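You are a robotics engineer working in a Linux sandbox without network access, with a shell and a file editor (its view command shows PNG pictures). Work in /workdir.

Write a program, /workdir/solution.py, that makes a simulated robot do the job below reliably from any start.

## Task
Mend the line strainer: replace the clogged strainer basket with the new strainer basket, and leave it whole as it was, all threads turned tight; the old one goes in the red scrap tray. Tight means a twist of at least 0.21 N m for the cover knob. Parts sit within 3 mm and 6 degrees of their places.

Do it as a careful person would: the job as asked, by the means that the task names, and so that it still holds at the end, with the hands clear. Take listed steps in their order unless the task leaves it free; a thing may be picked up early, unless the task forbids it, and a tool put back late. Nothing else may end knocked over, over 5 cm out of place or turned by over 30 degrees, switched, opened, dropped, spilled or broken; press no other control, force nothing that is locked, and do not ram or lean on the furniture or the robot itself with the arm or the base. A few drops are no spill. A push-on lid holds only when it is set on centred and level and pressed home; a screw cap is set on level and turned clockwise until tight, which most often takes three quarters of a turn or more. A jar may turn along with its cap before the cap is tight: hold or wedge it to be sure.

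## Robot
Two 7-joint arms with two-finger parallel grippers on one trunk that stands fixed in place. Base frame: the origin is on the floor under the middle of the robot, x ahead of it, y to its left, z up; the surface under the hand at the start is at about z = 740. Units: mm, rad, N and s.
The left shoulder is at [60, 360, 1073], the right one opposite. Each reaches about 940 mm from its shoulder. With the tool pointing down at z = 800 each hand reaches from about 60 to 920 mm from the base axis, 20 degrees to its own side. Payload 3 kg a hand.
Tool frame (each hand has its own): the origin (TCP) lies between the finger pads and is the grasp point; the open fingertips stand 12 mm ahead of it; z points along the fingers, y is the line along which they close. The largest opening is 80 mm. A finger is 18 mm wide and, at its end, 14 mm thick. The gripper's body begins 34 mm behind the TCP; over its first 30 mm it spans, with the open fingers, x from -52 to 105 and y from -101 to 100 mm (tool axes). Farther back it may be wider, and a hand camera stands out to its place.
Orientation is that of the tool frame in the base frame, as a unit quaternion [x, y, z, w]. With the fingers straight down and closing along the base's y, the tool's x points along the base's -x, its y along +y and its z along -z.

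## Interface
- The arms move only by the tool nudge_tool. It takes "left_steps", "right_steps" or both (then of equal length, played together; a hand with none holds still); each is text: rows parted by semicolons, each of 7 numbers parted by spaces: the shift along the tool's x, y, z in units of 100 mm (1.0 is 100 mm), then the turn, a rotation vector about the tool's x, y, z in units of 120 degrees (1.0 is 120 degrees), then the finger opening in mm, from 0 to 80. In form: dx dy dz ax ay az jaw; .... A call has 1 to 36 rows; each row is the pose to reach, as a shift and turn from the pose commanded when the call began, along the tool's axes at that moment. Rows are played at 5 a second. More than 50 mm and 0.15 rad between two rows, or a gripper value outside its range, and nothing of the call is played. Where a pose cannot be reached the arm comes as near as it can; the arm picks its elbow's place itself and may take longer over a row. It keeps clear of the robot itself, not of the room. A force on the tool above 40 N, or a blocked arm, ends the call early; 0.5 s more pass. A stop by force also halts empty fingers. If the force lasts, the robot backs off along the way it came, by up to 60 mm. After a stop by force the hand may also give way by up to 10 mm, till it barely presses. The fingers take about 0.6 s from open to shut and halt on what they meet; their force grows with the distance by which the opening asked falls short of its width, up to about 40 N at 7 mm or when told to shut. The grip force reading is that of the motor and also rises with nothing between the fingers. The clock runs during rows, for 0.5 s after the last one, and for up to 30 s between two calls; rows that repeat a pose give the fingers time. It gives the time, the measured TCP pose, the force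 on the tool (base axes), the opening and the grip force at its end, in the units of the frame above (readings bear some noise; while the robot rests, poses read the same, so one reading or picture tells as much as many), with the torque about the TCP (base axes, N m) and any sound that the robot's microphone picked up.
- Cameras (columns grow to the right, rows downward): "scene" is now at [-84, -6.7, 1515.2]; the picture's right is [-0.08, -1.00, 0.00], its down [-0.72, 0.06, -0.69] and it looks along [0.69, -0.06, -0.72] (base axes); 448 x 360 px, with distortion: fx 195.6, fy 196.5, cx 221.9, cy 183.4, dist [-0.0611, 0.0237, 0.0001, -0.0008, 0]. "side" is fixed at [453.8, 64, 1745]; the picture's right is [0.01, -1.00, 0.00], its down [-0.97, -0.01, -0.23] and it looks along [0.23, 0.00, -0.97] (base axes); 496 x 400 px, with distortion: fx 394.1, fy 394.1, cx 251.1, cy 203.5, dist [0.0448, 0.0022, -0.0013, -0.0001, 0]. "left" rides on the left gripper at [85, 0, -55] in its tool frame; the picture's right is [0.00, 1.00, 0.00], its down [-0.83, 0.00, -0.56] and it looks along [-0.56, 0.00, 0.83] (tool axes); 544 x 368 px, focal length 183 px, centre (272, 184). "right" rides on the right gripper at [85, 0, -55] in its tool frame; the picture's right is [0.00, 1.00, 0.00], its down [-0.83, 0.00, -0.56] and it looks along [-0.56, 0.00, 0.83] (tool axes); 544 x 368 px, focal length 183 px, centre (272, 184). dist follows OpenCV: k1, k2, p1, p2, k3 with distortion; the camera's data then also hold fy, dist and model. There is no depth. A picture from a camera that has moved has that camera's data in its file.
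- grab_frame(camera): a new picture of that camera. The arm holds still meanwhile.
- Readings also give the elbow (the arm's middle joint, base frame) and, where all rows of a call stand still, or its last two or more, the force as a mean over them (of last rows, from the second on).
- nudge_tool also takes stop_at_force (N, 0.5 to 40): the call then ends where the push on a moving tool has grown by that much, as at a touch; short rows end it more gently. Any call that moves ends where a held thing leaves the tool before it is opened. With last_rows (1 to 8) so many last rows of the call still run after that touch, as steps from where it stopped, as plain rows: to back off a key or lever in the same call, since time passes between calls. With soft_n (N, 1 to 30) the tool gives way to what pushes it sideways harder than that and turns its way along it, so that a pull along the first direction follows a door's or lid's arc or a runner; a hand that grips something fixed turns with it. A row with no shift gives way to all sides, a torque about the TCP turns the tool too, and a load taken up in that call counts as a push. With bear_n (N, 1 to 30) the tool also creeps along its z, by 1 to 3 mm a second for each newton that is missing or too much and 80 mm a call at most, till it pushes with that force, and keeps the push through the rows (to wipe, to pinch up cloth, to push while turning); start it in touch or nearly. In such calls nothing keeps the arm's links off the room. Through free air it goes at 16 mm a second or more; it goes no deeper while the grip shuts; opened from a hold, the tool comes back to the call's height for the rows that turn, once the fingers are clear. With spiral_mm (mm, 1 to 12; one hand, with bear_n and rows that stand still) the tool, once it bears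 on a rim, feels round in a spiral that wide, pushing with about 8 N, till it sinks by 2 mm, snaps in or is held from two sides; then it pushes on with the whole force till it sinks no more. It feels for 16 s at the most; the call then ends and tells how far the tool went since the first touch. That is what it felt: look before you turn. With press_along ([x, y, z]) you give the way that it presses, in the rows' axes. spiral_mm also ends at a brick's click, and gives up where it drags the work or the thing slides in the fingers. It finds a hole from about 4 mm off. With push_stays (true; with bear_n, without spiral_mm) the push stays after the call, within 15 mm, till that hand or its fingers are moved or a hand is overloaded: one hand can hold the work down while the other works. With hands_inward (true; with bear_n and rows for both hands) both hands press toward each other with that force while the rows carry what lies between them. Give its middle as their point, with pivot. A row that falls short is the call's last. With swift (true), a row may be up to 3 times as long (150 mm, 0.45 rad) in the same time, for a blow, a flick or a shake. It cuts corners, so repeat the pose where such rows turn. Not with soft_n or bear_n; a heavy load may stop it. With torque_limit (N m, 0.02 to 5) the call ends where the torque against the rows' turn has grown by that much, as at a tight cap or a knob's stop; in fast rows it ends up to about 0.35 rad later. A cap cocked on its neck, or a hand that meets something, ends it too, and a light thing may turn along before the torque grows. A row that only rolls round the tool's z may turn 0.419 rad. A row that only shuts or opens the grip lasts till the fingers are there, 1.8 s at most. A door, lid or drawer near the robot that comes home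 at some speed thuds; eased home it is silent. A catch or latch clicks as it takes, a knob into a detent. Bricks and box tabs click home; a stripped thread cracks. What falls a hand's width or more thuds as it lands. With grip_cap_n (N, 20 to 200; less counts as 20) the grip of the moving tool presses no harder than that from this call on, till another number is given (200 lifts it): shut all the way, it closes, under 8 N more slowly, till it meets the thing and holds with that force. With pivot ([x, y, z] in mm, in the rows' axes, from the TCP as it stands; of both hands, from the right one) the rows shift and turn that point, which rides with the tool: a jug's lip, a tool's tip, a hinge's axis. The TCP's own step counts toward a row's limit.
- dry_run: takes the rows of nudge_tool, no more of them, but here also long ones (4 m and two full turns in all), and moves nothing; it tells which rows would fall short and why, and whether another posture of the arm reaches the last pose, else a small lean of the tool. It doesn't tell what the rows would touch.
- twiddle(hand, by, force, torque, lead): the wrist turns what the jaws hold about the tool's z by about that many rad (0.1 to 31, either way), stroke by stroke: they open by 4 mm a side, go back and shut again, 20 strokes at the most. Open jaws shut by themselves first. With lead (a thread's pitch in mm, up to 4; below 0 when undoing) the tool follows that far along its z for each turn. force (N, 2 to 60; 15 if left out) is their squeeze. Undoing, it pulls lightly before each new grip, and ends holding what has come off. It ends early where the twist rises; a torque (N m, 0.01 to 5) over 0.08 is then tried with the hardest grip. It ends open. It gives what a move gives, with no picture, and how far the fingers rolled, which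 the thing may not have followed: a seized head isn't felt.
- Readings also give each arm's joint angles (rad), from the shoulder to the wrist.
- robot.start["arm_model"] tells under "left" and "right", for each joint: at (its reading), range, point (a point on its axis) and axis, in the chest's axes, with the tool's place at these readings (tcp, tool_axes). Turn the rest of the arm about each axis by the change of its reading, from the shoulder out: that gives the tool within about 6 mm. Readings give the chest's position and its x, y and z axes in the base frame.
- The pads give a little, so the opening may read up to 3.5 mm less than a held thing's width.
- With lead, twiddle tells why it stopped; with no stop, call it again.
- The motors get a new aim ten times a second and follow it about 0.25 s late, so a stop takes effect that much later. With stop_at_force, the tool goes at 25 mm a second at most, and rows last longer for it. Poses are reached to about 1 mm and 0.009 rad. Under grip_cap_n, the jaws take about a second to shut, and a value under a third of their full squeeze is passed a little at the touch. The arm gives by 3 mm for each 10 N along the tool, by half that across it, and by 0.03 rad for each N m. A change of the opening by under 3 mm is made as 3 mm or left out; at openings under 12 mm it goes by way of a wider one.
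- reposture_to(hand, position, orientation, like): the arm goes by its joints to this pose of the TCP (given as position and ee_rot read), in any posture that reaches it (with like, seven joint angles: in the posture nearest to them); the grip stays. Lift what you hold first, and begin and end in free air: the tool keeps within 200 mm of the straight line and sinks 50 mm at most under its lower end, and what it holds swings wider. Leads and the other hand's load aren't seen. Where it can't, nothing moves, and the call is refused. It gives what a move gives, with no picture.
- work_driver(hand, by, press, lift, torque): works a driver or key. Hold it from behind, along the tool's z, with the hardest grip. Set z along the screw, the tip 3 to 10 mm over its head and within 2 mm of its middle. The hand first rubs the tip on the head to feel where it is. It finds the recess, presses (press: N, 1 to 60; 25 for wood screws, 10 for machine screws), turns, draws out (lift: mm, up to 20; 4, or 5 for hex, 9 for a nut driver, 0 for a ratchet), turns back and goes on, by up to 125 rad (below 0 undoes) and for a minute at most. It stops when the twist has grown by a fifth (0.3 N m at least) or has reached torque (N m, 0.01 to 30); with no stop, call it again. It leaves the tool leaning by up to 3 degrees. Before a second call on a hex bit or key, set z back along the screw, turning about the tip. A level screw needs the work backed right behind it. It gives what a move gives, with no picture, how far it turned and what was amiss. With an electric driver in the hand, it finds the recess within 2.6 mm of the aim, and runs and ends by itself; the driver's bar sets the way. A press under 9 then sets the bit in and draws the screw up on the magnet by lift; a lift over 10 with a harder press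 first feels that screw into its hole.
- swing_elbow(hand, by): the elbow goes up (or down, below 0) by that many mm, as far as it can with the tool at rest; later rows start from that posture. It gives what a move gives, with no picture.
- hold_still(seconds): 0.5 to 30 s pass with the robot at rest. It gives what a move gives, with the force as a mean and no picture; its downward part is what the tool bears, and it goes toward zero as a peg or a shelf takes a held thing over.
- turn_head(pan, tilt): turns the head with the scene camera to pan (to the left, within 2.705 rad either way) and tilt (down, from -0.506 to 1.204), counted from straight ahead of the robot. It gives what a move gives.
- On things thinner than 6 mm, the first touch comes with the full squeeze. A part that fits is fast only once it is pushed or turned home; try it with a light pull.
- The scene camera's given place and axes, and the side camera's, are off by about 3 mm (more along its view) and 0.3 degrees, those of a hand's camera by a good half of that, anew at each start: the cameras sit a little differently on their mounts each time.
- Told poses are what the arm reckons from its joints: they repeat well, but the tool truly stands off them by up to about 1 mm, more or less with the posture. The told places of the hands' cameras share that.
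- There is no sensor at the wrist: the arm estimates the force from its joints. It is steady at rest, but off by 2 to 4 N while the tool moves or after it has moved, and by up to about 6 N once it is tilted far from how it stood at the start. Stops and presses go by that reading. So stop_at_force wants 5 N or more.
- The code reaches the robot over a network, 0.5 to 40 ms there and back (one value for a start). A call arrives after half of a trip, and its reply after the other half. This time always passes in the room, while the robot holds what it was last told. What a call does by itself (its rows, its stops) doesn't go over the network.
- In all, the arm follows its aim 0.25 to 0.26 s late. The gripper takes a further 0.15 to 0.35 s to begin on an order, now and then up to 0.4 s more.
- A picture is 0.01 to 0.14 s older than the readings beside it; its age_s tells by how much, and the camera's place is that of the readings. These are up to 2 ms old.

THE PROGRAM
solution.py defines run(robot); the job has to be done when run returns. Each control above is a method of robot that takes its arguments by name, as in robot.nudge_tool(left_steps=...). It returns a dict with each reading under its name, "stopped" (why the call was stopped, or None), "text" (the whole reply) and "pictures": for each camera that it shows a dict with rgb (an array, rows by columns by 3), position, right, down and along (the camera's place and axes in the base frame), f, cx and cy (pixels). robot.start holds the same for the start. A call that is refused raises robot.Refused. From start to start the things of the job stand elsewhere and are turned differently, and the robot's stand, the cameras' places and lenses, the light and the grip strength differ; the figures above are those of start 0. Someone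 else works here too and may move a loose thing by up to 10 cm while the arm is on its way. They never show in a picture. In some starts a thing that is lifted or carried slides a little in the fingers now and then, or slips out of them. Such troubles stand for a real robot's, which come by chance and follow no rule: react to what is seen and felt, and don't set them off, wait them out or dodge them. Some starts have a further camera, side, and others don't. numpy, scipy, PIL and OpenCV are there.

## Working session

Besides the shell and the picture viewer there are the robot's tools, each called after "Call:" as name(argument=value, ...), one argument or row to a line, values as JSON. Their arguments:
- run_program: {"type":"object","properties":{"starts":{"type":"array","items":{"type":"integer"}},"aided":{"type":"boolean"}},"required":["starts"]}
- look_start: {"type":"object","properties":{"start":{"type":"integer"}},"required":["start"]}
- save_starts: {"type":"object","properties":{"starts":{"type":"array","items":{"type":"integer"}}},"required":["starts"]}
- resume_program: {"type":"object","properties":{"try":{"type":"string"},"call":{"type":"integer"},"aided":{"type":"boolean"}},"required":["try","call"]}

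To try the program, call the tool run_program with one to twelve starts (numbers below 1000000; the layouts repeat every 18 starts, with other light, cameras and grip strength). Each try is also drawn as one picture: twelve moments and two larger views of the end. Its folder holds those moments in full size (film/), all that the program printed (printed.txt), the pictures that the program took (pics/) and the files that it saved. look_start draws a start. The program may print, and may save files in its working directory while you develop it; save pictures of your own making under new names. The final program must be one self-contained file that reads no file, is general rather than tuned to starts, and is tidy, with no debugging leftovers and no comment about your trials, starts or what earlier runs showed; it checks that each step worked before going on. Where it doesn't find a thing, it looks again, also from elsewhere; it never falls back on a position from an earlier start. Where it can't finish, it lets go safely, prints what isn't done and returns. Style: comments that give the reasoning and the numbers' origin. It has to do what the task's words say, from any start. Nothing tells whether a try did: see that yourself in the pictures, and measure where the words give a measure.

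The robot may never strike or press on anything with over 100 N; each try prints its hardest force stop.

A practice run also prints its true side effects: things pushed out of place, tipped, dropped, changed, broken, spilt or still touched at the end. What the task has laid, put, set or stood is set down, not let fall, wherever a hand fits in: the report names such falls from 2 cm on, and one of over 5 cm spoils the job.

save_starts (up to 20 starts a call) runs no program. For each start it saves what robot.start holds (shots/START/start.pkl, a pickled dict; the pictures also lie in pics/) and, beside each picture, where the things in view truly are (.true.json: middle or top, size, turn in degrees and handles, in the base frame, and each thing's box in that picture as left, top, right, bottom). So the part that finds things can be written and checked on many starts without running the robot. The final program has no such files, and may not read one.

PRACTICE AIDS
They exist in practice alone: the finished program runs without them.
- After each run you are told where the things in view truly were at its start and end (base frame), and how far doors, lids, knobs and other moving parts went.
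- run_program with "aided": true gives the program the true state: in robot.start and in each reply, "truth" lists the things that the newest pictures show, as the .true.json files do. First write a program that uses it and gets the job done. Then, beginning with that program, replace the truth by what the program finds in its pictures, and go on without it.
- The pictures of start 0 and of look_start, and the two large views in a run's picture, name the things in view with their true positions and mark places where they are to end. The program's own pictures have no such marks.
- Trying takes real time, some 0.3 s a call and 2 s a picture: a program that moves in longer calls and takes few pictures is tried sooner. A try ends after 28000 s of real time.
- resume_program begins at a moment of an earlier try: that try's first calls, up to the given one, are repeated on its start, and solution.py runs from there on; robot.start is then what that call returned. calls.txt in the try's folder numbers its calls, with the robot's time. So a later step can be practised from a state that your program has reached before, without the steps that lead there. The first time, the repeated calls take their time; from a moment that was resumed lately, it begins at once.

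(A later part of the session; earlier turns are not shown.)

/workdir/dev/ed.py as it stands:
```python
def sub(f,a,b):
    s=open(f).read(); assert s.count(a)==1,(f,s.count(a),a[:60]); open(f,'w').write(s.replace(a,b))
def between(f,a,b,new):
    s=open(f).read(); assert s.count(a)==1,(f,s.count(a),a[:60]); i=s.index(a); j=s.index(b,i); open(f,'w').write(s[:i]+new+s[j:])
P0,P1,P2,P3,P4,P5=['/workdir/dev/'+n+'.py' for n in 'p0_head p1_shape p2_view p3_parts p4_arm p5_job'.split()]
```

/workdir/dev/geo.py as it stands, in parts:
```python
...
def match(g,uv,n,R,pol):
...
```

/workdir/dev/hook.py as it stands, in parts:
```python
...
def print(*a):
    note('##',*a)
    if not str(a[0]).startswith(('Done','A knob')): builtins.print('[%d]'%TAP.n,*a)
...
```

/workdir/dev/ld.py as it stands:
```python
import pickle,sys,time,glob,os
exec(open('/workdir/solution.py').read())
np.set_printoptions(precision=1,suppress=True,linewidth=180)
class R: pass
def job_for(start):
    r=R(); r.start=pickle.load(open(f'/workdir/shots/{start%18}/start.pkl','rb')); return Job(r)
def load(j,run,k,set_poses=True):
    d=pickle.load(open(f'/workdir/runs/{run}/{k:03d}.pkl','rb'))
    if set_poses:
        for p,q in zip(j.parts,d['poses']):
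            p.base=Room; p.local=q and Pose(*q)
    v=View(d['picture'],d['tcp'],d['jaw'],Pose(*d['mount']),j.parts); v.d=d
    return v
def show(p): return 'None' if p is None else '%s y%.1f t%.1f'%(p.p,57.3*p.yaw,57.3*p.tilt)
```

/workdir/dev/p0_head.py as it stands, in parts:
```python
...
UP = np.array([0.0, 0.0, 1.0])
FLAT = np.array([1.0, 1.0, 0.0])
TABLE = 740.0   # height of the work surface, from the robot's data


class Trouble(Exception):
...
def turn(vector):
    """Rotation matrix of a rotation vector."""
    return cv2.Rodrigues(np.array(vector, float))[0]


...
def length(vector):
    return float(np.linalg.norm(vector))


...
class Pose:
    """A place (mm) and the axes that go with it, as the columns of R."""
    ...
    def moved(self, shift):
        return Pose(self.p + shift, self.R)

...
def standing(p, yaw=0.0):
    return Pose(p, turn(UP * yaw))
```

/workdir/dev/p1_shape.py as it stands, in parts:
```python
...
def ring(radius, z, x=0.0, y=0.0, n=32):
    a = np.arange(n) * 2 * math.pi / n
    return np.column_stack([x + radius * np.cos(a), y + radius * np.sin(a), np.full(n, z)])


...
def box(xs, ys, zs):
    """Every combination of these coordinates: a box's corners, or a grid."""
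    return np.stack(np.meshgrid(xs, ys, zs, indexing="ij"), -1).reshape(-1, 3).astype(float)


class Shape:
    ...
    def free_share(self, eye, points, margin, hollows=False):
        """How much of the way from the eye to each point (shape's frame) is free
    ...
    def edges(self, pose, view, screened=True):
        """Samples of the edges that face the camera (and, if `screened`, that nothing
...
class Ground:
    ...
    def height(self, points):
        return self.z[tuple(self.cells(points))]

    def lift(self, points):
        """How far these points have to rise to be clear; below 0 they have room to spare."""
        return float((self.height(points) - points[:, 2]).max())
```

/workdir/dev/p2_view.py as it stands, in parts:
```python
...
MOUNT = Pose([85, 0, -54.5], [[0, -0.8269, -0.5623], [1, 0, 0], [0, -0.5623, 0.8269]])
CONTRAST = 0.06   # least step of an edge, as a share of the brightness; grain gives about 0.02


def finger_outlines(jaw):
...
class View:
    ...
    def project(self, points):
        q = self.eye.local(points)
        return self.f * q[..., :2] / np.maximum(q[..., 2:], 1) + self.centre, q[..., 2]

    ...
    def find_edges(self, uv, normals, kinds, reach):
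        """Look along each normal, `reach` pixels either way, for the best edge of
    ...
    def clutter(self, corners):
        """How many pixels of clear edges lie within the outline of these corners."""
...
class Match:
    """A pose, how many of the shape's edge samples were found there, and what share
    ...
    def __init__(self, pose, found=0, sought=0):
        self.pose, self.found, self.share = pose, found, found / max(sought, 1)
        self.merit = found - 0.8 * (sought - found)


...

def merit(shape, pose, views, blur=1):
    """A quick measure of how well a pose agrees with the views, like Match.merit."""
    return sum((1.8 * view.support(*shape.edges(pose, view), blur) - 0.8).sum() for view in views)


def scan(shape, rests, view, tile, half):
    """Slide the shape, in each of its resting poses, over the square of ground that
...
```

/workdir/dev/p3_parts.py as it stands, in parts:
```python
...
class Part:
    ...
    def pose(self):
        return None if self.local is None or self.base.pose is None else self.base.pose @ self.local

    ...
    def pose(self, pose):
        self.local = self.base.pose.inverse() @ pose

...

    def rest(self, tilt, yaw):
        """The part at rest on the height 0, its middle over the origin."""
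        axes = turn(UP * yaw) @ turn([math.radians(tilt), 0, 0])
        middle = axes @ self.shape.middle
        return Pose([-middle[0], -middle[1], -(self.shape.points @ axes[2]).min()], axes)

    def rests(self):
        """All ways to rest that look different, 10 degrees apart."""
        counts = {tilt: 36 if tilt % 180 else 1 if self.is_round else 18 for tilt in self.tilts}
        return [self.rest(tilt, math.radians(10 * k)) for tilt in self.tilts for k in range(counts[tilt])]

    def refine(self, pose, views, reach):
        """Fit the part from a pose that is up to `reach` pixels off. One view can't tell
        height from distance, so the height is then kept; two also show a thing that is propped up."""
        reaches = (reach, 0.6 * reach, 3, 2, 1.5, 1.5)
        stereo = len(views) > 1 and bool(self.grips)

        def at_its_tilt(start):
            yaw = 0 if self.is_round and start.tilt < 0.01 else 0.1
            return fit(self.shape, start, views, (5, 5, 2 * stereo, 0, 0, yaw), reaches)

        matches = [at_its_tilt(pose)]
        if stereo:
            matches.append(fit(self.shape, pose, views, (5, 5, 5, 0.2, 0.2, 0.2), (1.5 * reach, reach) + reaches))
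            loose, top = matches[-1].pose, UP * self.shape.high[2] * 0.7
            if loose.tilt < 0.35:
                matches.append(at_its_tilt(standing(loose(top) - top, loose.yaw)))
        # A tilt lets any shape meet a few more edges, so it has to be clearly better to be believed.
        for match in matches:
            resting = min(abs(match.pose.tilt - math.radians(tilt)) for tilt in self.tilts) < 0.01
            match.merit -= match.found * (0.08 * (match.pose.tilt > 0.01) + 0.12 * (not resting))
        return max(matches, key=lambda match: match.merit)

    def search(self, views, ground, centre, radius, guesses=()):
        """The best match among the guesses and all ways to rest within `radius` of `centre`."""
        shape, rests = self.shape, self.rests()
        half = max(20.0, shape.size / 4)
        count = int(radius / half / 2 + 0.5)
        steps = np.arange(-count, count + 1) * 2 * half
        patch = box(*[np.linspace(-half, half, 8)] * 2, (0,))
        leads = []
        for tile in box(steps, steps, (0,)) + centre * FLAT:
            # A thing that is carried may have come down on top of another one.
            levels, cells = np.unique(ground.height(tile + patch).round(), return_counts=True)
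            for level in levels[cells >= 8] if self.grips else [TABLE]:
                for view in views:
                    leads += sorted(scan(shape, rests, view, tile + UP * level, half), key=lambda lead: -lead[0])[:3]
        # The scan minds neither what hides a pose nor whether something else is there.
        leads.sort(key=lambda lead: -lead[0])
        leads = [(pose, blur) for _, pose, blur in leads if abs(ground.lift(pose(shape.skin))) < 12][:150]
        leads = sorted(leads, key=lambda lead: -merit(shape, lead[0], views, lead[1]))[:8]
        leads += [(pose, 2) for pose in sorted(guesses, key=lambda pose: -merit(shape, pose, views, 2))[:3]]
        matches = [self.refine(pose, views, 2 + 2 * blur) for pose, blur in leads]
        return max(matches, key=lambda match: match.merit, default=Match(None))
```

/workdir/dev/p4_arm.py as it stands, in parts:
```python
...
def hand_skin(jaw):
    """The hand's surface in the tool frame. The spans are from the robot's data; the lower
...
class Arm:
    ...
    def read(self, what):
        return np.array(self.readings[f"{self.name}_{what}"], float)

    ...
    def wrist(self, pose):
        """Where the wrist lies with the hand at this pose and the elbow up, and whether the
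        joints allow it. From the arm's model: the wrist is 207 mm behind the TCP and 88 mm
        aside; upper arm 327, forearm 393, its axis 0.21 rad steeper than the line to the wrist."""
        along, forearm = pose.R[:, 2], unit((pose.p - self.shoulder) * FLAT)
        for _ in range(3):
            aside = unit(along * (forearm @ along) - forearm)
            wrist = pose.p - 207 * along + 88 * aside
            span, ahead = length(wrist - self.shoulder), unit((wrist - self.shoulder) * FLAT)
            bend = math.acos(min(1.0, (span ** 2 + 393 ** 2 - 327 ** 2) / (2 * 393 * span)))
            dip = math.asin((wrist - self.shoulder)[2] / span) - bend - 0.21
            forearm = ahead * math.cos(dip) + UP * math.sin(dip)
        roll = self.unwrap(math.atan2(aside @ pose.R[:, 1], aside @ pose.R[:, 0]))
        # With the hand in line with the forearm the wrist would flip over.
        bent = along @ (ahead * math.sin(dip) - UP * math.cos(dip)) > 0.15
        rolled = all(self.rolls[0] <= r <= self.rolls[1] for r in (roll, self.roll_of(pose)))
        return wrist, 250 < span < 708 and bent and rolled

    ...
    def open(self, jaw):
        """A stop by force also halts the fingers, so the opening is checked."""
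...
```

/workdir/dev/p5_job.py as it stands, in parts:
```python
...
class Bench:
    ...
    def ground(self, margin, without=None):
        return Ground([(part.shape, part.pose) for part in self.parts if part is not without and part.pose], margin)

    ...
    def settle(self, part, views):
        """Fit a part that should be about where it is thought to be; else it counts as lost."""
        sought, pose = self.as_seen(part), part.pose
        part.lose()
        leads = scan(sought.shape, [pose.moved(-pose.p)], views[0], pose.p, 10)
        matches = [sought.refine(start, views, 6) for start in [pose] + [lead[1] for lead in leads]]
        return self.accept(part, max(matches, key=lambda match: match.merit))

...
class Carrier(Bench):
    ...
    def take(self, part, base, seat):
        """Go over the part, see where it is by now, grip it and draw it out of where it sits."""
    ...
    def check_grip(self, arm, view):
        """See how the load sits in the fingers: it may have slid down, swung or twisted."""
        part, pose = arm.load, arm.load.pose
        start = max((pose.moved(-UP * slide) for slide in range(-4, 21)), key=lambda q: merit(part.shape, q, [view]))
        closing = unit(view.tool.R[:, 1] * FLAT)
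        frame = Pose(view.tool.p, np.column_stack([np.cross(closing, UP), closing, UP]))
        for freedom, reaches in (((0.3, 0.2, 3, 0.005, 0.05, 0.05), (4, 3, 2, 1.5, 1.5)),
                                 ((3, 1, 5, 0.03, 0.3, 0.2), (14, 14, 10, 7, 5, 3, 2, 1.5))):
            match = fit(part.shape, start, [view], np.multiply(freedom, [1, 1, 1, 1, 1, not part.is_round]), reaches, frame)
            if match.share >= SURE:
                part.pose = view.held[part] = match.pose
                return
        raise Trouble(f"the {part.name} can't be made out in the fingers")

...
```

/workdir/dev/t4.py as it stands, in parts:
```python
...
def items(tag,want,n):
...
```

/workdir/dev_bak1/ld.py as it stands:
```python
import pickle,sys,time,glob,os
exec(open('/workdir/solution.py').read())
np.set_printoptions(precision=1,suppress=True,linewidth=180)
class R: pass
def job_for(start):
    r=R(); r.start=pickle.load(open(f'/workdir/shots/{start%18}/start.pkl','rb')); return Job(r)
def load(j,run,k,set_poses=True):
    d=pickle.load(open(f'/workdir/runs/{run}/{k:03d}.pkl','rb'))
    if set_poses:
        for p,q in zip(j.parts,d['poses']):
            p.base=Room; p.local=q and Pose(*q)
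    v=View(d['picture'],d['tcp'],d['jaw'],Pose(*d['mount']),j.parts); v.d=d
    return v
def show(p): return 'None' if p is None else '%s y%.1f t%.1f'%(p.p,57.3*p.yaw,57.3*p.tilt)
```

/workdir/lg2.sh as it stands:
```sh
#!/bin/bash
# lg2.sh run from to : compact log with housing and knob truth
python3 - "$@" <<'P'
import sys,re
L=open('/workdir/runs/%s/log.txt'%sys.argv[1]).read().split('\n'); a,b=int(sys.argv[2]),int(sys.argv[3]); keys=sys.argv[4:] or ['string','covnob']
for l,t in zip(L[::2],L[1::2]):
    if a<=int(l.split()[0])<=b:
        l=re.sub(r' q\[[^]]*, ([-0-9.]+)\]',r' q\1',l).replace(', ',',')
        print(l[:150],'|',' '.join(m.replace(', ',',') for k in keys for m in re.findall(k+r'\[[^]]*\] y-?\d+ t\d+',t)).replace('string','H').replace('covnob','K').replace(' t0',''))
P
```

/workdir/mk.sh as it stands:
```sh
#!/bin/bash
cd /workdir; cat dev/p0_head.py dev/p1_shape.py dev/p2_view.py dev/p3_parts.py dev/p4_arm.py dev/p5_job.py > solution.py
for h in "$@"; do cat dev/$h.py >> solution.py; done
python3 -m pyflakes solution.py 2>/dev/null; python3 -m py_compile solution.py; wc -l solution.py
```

View /workdir/v/a.png

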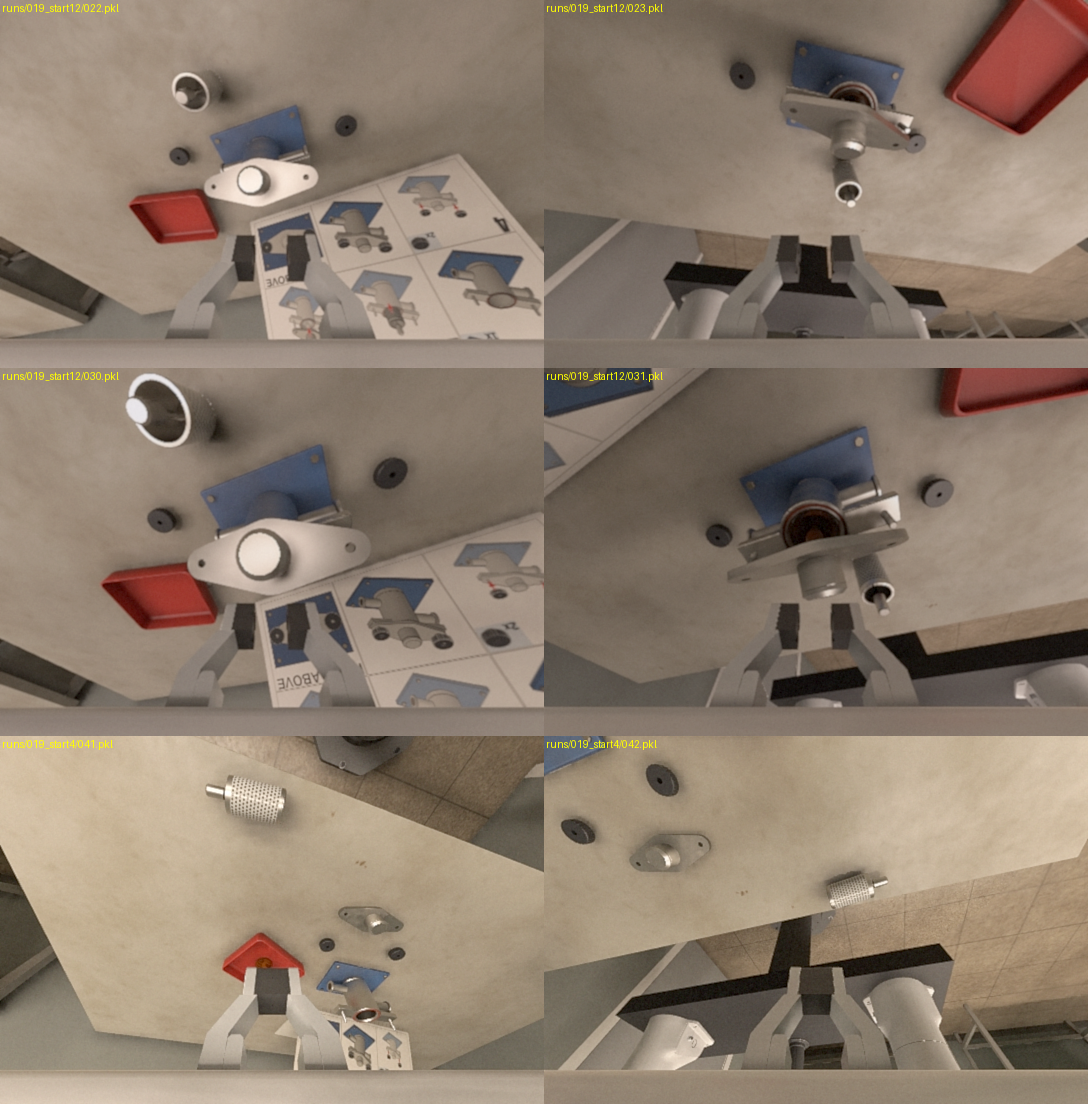

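```bash
cd /workdir && ./lg2.sh 019_start7 148 150 strver | cut -c1-250;  ./lg2.sh 019_start7 183 185 cloket | cut -c1-250; ./lg2.sh 019_start7 222 224 newket | cut -c1-250; ./lg2.sh 018_start15 165 166 cloket | cut -c1-250;  ./lg2.sh 018_start21 157 158 cloket | cut -c1-250; for s in 11 12 15 18 21; do echo == $s; grep -B4 -A3 -m1 "left the tool" runs/014_start$s/log.txt | cut -c1-200 | grep -v '^   ' ; done; ./lg2.sh 019_start4 257 285 newket | sed -E 's/ F\[.*\|//' | cut -c1-120
```

```text
148 t320.9 l r3  p[770.1,47.8,861.5] F[0.9,-0.3,0.4] T[0.18,-0.07,0.15] w48.0 q-0.12  | strver[770,48,853] y-90
149 t322.6 l r1  p[770.1,47.8,861.6] F[1.5,0.8,0.8] T[-0.06,-0.02,0.16] w33.6 q-0.12  | strver[770,48,853] y-90
150 t324.1 l r9 stop=12.0 p[771.0,46.7,890.0] F[0.6,1.5,0.6] T[0.0,-0.18,0.09] w0.4 q-0.12 stopped in row 6 (left hand): the held thing left the tool; | strver[770,48,853] y-89
183 t403.7 r r3  p[771.5,47.9,853.2] F[3.3,-0.9,0.9] T[0.18,0.34,0.06] w33.6 q0.07  | cloket[771,48,811] y-90
184 t404.9 r r1  p[771.5,48.0,853.3] F[3.1,-1.8,1.1] T[0.28,0.23,0.06] w13.6 q0.06  | cloket[771,48,812] y-90
185 t406.5 r r19 stop=12.0 p[771.5,48.2,883.8] F[0.5,-1.5,1.6] T[0.16,0.15,0.06] w0.0 q0.06 stopped in row 7 (right hand): the held thing left the too | cloket[771,47,811] y-94
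222 t491.2 l r5 stop=6.0 p[771.0,48.5,931.2] F[-0.4,2.6,-0.6] T[0.03,-0.36,0.0] w13.6 q-0.27  | newket[771,49,889] y-105
223 t492.3 l r3  p[769.8,47.9,931.3] F[1.0,2.4,-0.1] T[0.05,-0.21,0.0] w13.6 q-0.27  | newket[769,48,889] y-105
224 t494.2 l r30 stop=6.0 p[770.1,47.5,909.3] F[-0.2,1.4,2.1] T[-0.07,-0.23,0.07] w0.0 q-0.28 stopped in row 8 (left hand): the held thing left the to | newket[769,48,811] y-109
165 t349.0 r r1  p[719.4,-0.6,852.6] F[0.7,0.0,0.3] T[-0.05,0.08,0.02] w13.4 q0.06  | cloket[720,0,812] y-90
166 t351.0 r r19 stop=6.0 p[719.4,-0.6,891.4] F[0.6,0.1,-2.6] T[-0.11,0.12,0.01] w0.0 q0.05 stopped in row 9 (right hand): the held thing left the too | cloket[719,-1,811] y-94
157 t334.3 r r1  p[720.0,48.3,852.3] F[-3.2,-1.2,1.6] T[-0.03,-0.3,0.05] w13.5 q0.09  | cloket[720,49,812] y-90
158 t338.0 r r19 stop=6.0 p[720.3,48.6,931.5] F[-1.7,-1.5,0.5] T[0.0,-0.17,-0.18] w0.0 q0.08 stopped in row 17 (right hand): the held thing left the t | cloket[720,49,811] y-86
== 11
188 t309.5 left {} p[718.1, 50.4, 951.6] F[0.2, 1.6, -2.8] T[-0.15, 0.01, -0.13] w13.4 q7 0.052 ["left joints allow a turn about the tool's z of: [4.014, -2.269]"]
190 t312.3 left {'stop_at_force': 6.0} p[718.1, 50.2, 891.4] F[-2.3, 1.2, 0.1] T[-0.1, -0.19, 0.07] w0.0 q7 0.056 ["left joints allow a turn about the tool's z of: [4.014, -2.269]", 'stopped in row 13
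== 12
204 t338.1 left {'stop_at_force': 15} p[650.8, 330.2, 796.0] F[0.4, -0.6, -4.0] T[0.04, -0.08, 0.01] w33.8 q7 0.045 ["left joints allow a turn about the tool's z of: [4.363, -2.618]"]
205 t339.2 left {} p[650.8, 330.3, 869.3] F[-0.4, 0.1, 0.6] T[-0.09, -0.13, -0.14] w5.0 q7 0.047 ["left joints allow a turn about the tool's z of: [4.363, -2.618]", 'stopped in row 4 (left hand): the 
== 15
155 t268.7 right {} p[720.3, -0.8, 853.2] F[-0.5, 0.9, -0.6] T[-0.18, -0.03, 0.12] w13.4 q7 0.058 ["right joints allow a turn about the tool's z of: [2.269, -4.014]"]
157 t270.7 right {'stop_at_force': 15} p[720.3, -1.3, 883.6] F[-1.7, 1.6, -2.5] T[-0.17, -0.23, -0.04] w0.0 q7 0.054 ["right joints allow a turn about the tool's z of: [2.269, -4.014]", 'stopped in ro
== 18
184 t301.7 left {'stop_at_force': 15} p[595.7, 158.7, 861.7] F[0.0, 0.4, -1.2] T[-0.06, 0.07, -0.14] w13.4 q7 0.049 ["left joints allow a turn about the tool's z of: [4.363, -2.793]"]
185 t303.3 left {} p[595.7, 159.3, 979.8] F[0.0, 0.9, -0.1] T[0.07, -0.01, 0.01] w0.0 q7 0.021 ["left joints allow a turn about the tool's z of: [3.665, -2.094]", 'heard: thud', 'stopped in row 7 (lef
== 21
133 t238.2 left {'stop_at_force': 15} p[720.9, 48.8, 891.9] F[0.1, 2.9, -4.9] T[-0.19, -0.03, -0.1] w33.8 q7 0.459 ["left joints allow a turn about the tool's z of: [4.538, -1.92]"]
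134 t239.5 left {} p[721.1, 48.7, 926.0] F[-3.0, 0.7, -4.0] T[-0.16, -0.04, 0.08] w33.8 q7 0.457 ["left joints allow a turn about the tool's z of: [4.363, -1.745]"]
135 t240.9 left {} p[684.6, 192.1, 927.0] F[-1.1, 1.2, 0.8] T[-0.14, 0.08, -0.13] w11.5 q7 0.246 ["left joints allow a turn about the tool's z of: [4.363, -2.269]", 'stopped in row 5 (left hand): the 
257 t582.0 r r3  p[484.4,-325.3,793.3] newket[481,-285,790] y14 t86
258 t583.2 r r1  p[484.6,-325.5,793.4] newket[448,-288,761] y-175 t90
259 t584.5 r r2  p[484.6,-325.5,793.4] newket[413,-291,761] y-175 t90
260 t587.4 r r12  p[484.5,-325.9,930.3] newket[413,-291,761] y-175 t90
262 t594.5 r r20  p[477.8,-236.0,990.2] newket[413,-291,761] y-175 t90
264 t599.9 r r24  p[477.0,-235.6,990.3] newket[413,-291,761] y-175 t90
266 t610.2 r r25  p[718.2,46.8,892.8] newket[413,-291,761] y-175 t90
268 t616.6 r r29  p[718.4,46.8,893.3] newket[413,-291,761] y-175 t90
270 t625.1 r r36  p[527.5,-175.2,991.4] newket[413,-291,761] y-175 t90
271 t627.8 r r11  p[477.5,-235.2,989.8] newket[413,-291,761] y-175 t90
273 t645.4 r r20  p[451.1,-279.8,804.8] newket[413,-291,761] y-175 t90
275 t651.8 r r29  p[451.5,-279.8,805.1] newket[413,-291,761] y-175 t90
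277 t659.2 r r30  p[479.8,0.7,989.5] newket[413,-291,761] y-175 t90
279 t683.0 r r13  p[282.4,-28.5,808.5] newket[413,-291,761] y-175 t90
281 t689.4 r r29  p[282.9,-28.8,808.3] newket[413,-291,761] y-175 t90
283 t693.8 r r15  p[480.0,-0.1,990.6] newket[413,-291,761] y-175 t90
285 t712.9 r r4  p[479.7,0.1,1010.5] newket[413,-291,761] y-175 t90
```

```bash
cd /workdir && ./mk.sh && cat >> dev/ld.py <<'E'
def tr(v,name): return [(t['centre'],t['yaw'],t['tilt']) for t in v.d['truth'] if t['name'].startswith(name) and 'centre' in t]
def draw(views,shape,pose,out='/workdir/v/a.png',k=2,half=90):
    ims=[]
    for v in views:
        im=cv2.resize((255*(v.rgb/255)**.7).astype(np.uint8),None,fx=k,fy=k,interpolation=cv2.INTER_CUBIC)
        P,N,K=shape.edges(pose,v); uv=v.project(P)[0]
        if len(P):
            o,c=v.find_edges(uv,N,K,1.5)
            for q,a,b in zip(uv,o,c): cv2.circle(im,tuple(((q+.5)*k).astype(int).tolist()),1,(0,255,0) if abs(a)<.9 and b>CONTRAST else (255,0,0),-1)
        c=np.clip((v.project(pose(shape.middle))[0]*k).astype(int),half*k,np.array(im.shape[1::-1])-half*k); ims.append(im[c[1]-half*k:c[1]+half*k,c[0]-half*k:c[0]+half*k])
    cv2.imwrite(out,np.hstack(ims)[...,::-1])
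E
cat > /tmp/a.py <<'E'
exec(open('/workdir/dev/ld.py').read())
j=job_for(4); run='019_start4'; V={k:load(j,run,k) for k in (46,47,41,42)}; p=j.new; p.local=None
q=p.rest(90,math.radians(5)).moved([413,-291,740])
for ks in ((41,42),(46,47)):
    W=[V[k] for k in ks]; m=p.refine(q,W,6); print(m.share,m.found,m.merit,show(m.pose),[round(merit(p.shape,m.pose,[v],b)) for v in W for b in (1,2,3)])
    for v in W: print([(round(s,2),b,show(x)) for s,x,b in sorted(scan(p.shape,p.rests(),v,np.array([420,-285,740.]),25),key=lambda l:-l[0])[:2]])
draw(list(V.values()),p.shape,m.pose,k=2,half=70)
E
python3 /tmp/a.py | cut -c1-200
```

```text
1343 solution.py
0.597457627118644 141 53.72 [ 409.3 -241.4  759.9] y4.3 t90.0 [-1, 4, -13, 2, -11, -19]
[(np.float64(0.44), 2, '[ 401.8 -241.8  761.1] y10.0 t90.0'), (np.float64(0.43), 2, '[ 410.4 -233.4  761.1] y0.0 t90.0')]
[(np.float64(0.57), 2, '[ 417.3 -233.8  761.1] y-10.0 t90.0'), (np.float64(0.54), 2, '[ 413.6 -233.8  761.1] y10.0 t90.0')]
0.6835748792270532 283 155.56 [ 408.8 -241.2  760.1] y5.1 t90.0 [41, 91, 104, 50, 40, 32]
[]
[(np.float64(0.46), 4, '[ 426.8 -242.1  761.1] y0.0 t90.0'), (np.float64(0.42), 4, '[ 435.4 -242.9  761.1] y-10.0 t90.0')]
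```

View /workdir/v/a.png

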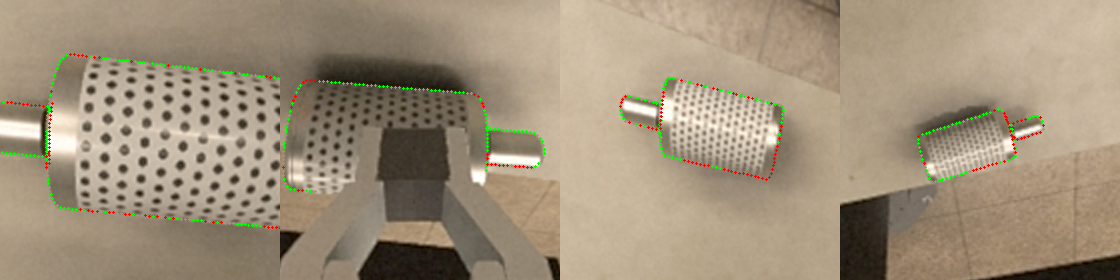

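```bash
cd /workdir && python3 - <<'E'
exec(open('/workdir/dev/ed.py').read())
sub(P2,'''        self.merit = found - 0.8 * (sought - found)
''','''        self.merit = found - 0.6 * (sought - found) if found else -math.inf
''')
s=open(P2).read(); s=s[:s.index('def merit(shape')]+'''def evidence(shape, pose, views, blur=1):
    """A quick measure of how well a pose agrees with the views."""
    return sum((view.support(*shape.edges(pose, view), blur) - CHANCE).sum() for view in views)


def scan(shape, attitudes, views, tile, half, ground=None):
    """Slide the shape, in each attitude, over the square that lies `half` mm to each side of `tile`,
    and over what stands on the `ground` there. Gives the best (support, pose, blur) of each."""
    reach = half + shape.size / 2
    steps = np.arange(-reach, reach, 4)
    top = max(0.0, ground.lift(tile + box(steps, steps, (0,)))) if ground else 0.0
    room = tile + box((-reach, reach), (-reach, reach), (0, top + shape.high[2]))
    blurs, pitch = {}, half
    for view in views:
        pixel = view.project(tile + UP * top / 2)[1] / view.f
        if pixel > 0.2 and view.clutter(room) >= shape.size / pixel:
            # Blurred by a thirtieth of its size, a shape is still found when 5 degrees off.
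            blurs[view] = int(np.clip(shape.size / pixel / 30 + 0.5, 1, 4))
            pitch = min(pitch, 1.4 * blurs[view] * pixel)
    steps = np.linspace(-half, half, int(2 * half / pitch) + 2)
    grid, best = box(steps, steps, (0,)), []
    for attitude in attitudes if blurs else ():
        start, shifts = attitude.moved(tile), grid
        if top > 1:
            lifts = ground.lifts(start(shape.skin), grid)
            # Studs go into holes and stems into recesses, so it may lie lower than the heights say.
            shifts = np.vstack([(grid + UP * (lifts - sink)[:, None])[lifts > sink - 1] for sink in (0, 7, 14)])
        middle, total = shifts.mean(0), np.zeros(len(shifts))
        for view, blur in blurs.items():
            points, normals, kinds = (a[::blur] for a in shape.edges(start.moved(middle), view, screened=False))
            if len(points) > 10:
                support = view.support(points + (shifts - middle)[:, None], normals, kinds, blur).mean(1)
                total += np.maximum(support - CHANCE, 0)
        best.append((total.max(), start.moved(shifts[total.argmax()]), max(blurs.values())))
    return sorted(best, key=lambda lead: -lead[0])
'''; open(P2,'w').write(s)
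sub(P2,'''grain gives about 0.02
''','''grain gives about 0.02
CHANCE = 0.2      # the support that an outline gets by chance among other things' edges
''')
sub(P1,'''        return float((self.height(points) - points[:, 2]).max())
''','''        return float((self.height(points) - points[:, 2]).max())

    def lifts(self, points, shifts):
        """The same for each of these level shifts of the points."""
        strides = np.array([self.z.shape[1], 1])
        cells = strides @ self.cells(points) + (shifts[:, :2] / self.CELL).round().astype(int) @ strides[:, None]
        return (self.z.take(cells, mode="clip") - points[:, 2].astype(np.float32)).max(1)
''')
between(P3,'    def rest(self','    def refine(self','''    def laid(self, axes):
        """The part with these axes, its lowest point at the height 0 and its middle over the origin."""
        return Pose(-(axes @ self.shape.middle) * FLAT - UP * (self.shape.points @ axes[2]).min(), axes)

    def rest(self, tilt, yaw):
        return self.laid(turn(UP * yaw) @ turn([math.radians(tilt), 0, 0]))

    def rests(self):
        """All ways to rest that look different, 10 degrees apart."""
        counts = {tilt: 36 if tilt % 180 else 1 if self.is_round else 18 for tilt in self.tilts}
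        return [self.rest(tilt, math.radians(10 * k)) for tilt in self.tilts for k in range(counts[tilt])]

    def leanings(self, yaw):
        """Ways to be propped up, some 12 degrees apart. What is caught as it falls hasn't spun far."""
        tilts = np.radians(np.arange(12, 130 if self.is_round else 70, 12))
        axes = np.vstack([ring(tilt, 0, n=round(30 * math.sin(tilt))) for tilt in tilts])
        spins = [0] if self.is_round else np.radians(np.arange(-30, 31, 10))
        return [self.laid(turn(axis) @ turn(UP * (yaw + spin))) for axis in axes for spin in spins]

''')
s=open(P3).read(); s=s[:s.index('    def search(self')]+'''    def best(self, leads, views, ground, guesses=()):
        """The best match that starts from the leads of a scan or from a guess."""
        # The scan minds neither what hides a pose nor whether something else is there.
        leads = [(pose, blur) for _, pose, blur in sorted(leads, key=lambda lead: -lead[0])[:300]
                 if ground.lift(pose(self.shape.skin)) < 16][:120]
        starts = []
        for group, count in ((leads, 10), ([(pose, 2) for pose in guesses], 3)):
            starts += sorted(group, key=lambda lead: -evidence(self.shape, lead[0], views, lead[1]))[:count]
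        matches = [self.refine(pose, views, 2 + 2 * blur) for pose, blur in starts]
        # A fit that ends in mid-air, or inside something, has followed other edges.
        sound = [match for match in matches if -8 < ground.lift(match.pose(self.shape.skin)) < 20
                 or any(length(match.pose.p - pose.p) < 6 for pose in guesses)]
        return max(sound, key=lambda match: match.merit, default=Match(None))

    def search(self, views, ground, centre, radius, guesses=()):
        """The best match among the guesses and all ways to rest within `radius` of `centre`."""
        rests, half = self.rests(), max(20.0, self.shape.size / 4)
        count = int(radius / half / 2 + 0.5)
        steps = np.arange(-count, count + 1) * 2 * half
        # A thing that is carried may have come down on top of another one.
        leads = [lead for tile in box(steps, steps, (TABLE,)) + centre * FLAT if tile[0] > NEAREST
                 for lead in scan(self.shape, rests, views, tile, half, ground if self.grips else None)[:3]]
        return self.best(leads, views, ground, guesses)

    def search_propped(self, views, ground, fell):
        """The best match among the ways to lean on something near the pose from which it fell."""
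        tile = fell(self.shape.middle) * FLAT + UP * TABLE
        if ground.lift(tile + box(*[np.arange(-100, 101, 4)] * 2, (0,))) < 1:
            return Match(None)
        return self.best(scan(self.shape, self.leanings(fell.yaw), views, tile, 65, ground), views, ground)

    def admits(self, grasp):
        """Whether the open hand can slide along its fingers into this pose (the part's frame)."""
        return self.shape.free_share(grasp(-UP * 1e5), grasp(hand_skin(self.jaw)), 1.0).min() == 1
'''; open(P3,'w').write(s)
sub(P0,'''TABLE = 740.0   # height of the work surface, from the robot's data
''','''TABLE = 740.0     # height of the work surface, from the robot's data
NEAREST = 330.0   # with x under this a hand would meet the robot's own trunk
''')
sub(P4,'''        return wrist, 250 < span < 708 and bent and rolled''','''        # Farther across, it would meet the other arm, which waits 430 mm to its own side.
        free = pose.p[0] > NEAREST and min(pose.p[1] * self.side, wrist[1] * self.side) > -210
        return wrist, 250 < span < 708 and bent and rolled and free''')
sub(P5,'leads = scan(sought.shape, [pose.moved(-pose.p)], views[0], pose.p, 10)','leads = scan(sought.shape, [pose.moved(-pose.p)], views, pose.p, 10)')
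sub(P5,'key=lambda q: merit(part.shape, q, [view])','key=lambda q: evidence(part.shape, q, [view])')
E
./mk.sh; cat > /tmp/a.py <<'E'
exec(open('/workdir/dev/ld.py').read())
for run,ks,idx,fell in [('019_start4',(41,42),7,([476.9,-235.3,786.9],-3)),('019_start12',(22,23),3,([727.3,129.5,872],1.57)),('019_start4',(28,29),7,([672.7,115.4,846],0))]:
    j=job_for(4); V=[load(j,run,k) for k in ks]; p=j.parts[idx]; p.local=None; g=j.ground(0); last=standing(*fell)
    t=time.time(); m=p.search(V,g,last.p,140); print(run,'rest s%.2f f%d m%.0f'%(m.share,m.found,m.merit),show(m.pose),m.pose and m.pose(p.shape.middle),tr(V[-1],p.name[:3] if idx>5 else 'strainer c'),'%.0fs'%(time.time()-t))
    t=time.time(); m=p.search_propped(V,g,last); print('   propped s%.2f f%d m%.0f'%(m.share,m.found,m.merit),show(m.pose),m.pose and m.pose(p.shape.middle),'%.0fs'%(time.time()-t))
    if idx==3: draw(V,p.shape,m.pose,k=3,half=80)
E
python3 /tmp/a.py | cut -c1-200
```

```text
1387 solution.py
019_start4 rest s0.46 f106 m22 [ 415.2 -234.   760.4] y5.3 t90.0 [ 419.9 -283.5  760.4] [([413.0, -291.0, 761.0], -175.0, 90)] 4s
   propped s0.00 f0 m-inf None None 0s
019_start12 rest s0.84 f467 m322 [763.8 100.4 853.8] y82.4 t40.2 [752.9 100.5 866.8] [([753.0, 101.0, 867.0], -98.0, 40)] 8s
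   propped s0.85 f472 m329 [763.8 100.4 853.8] y82.4 t40.3 [752.8 100.5 866.7] 12s
019_start4 rest s0.78 f168 m126 [663.4 124.5 761.7] y-159.8 t90.0 [646.2 171.2 761.7] [([646.0, 171.0, 761.0], -160.0, 90)] 5s
   propped s0.58 f164 m93 [728.3  69.1 816.2] y-2.9 t0.0 [728.3  69.1 865.9] 6s
```

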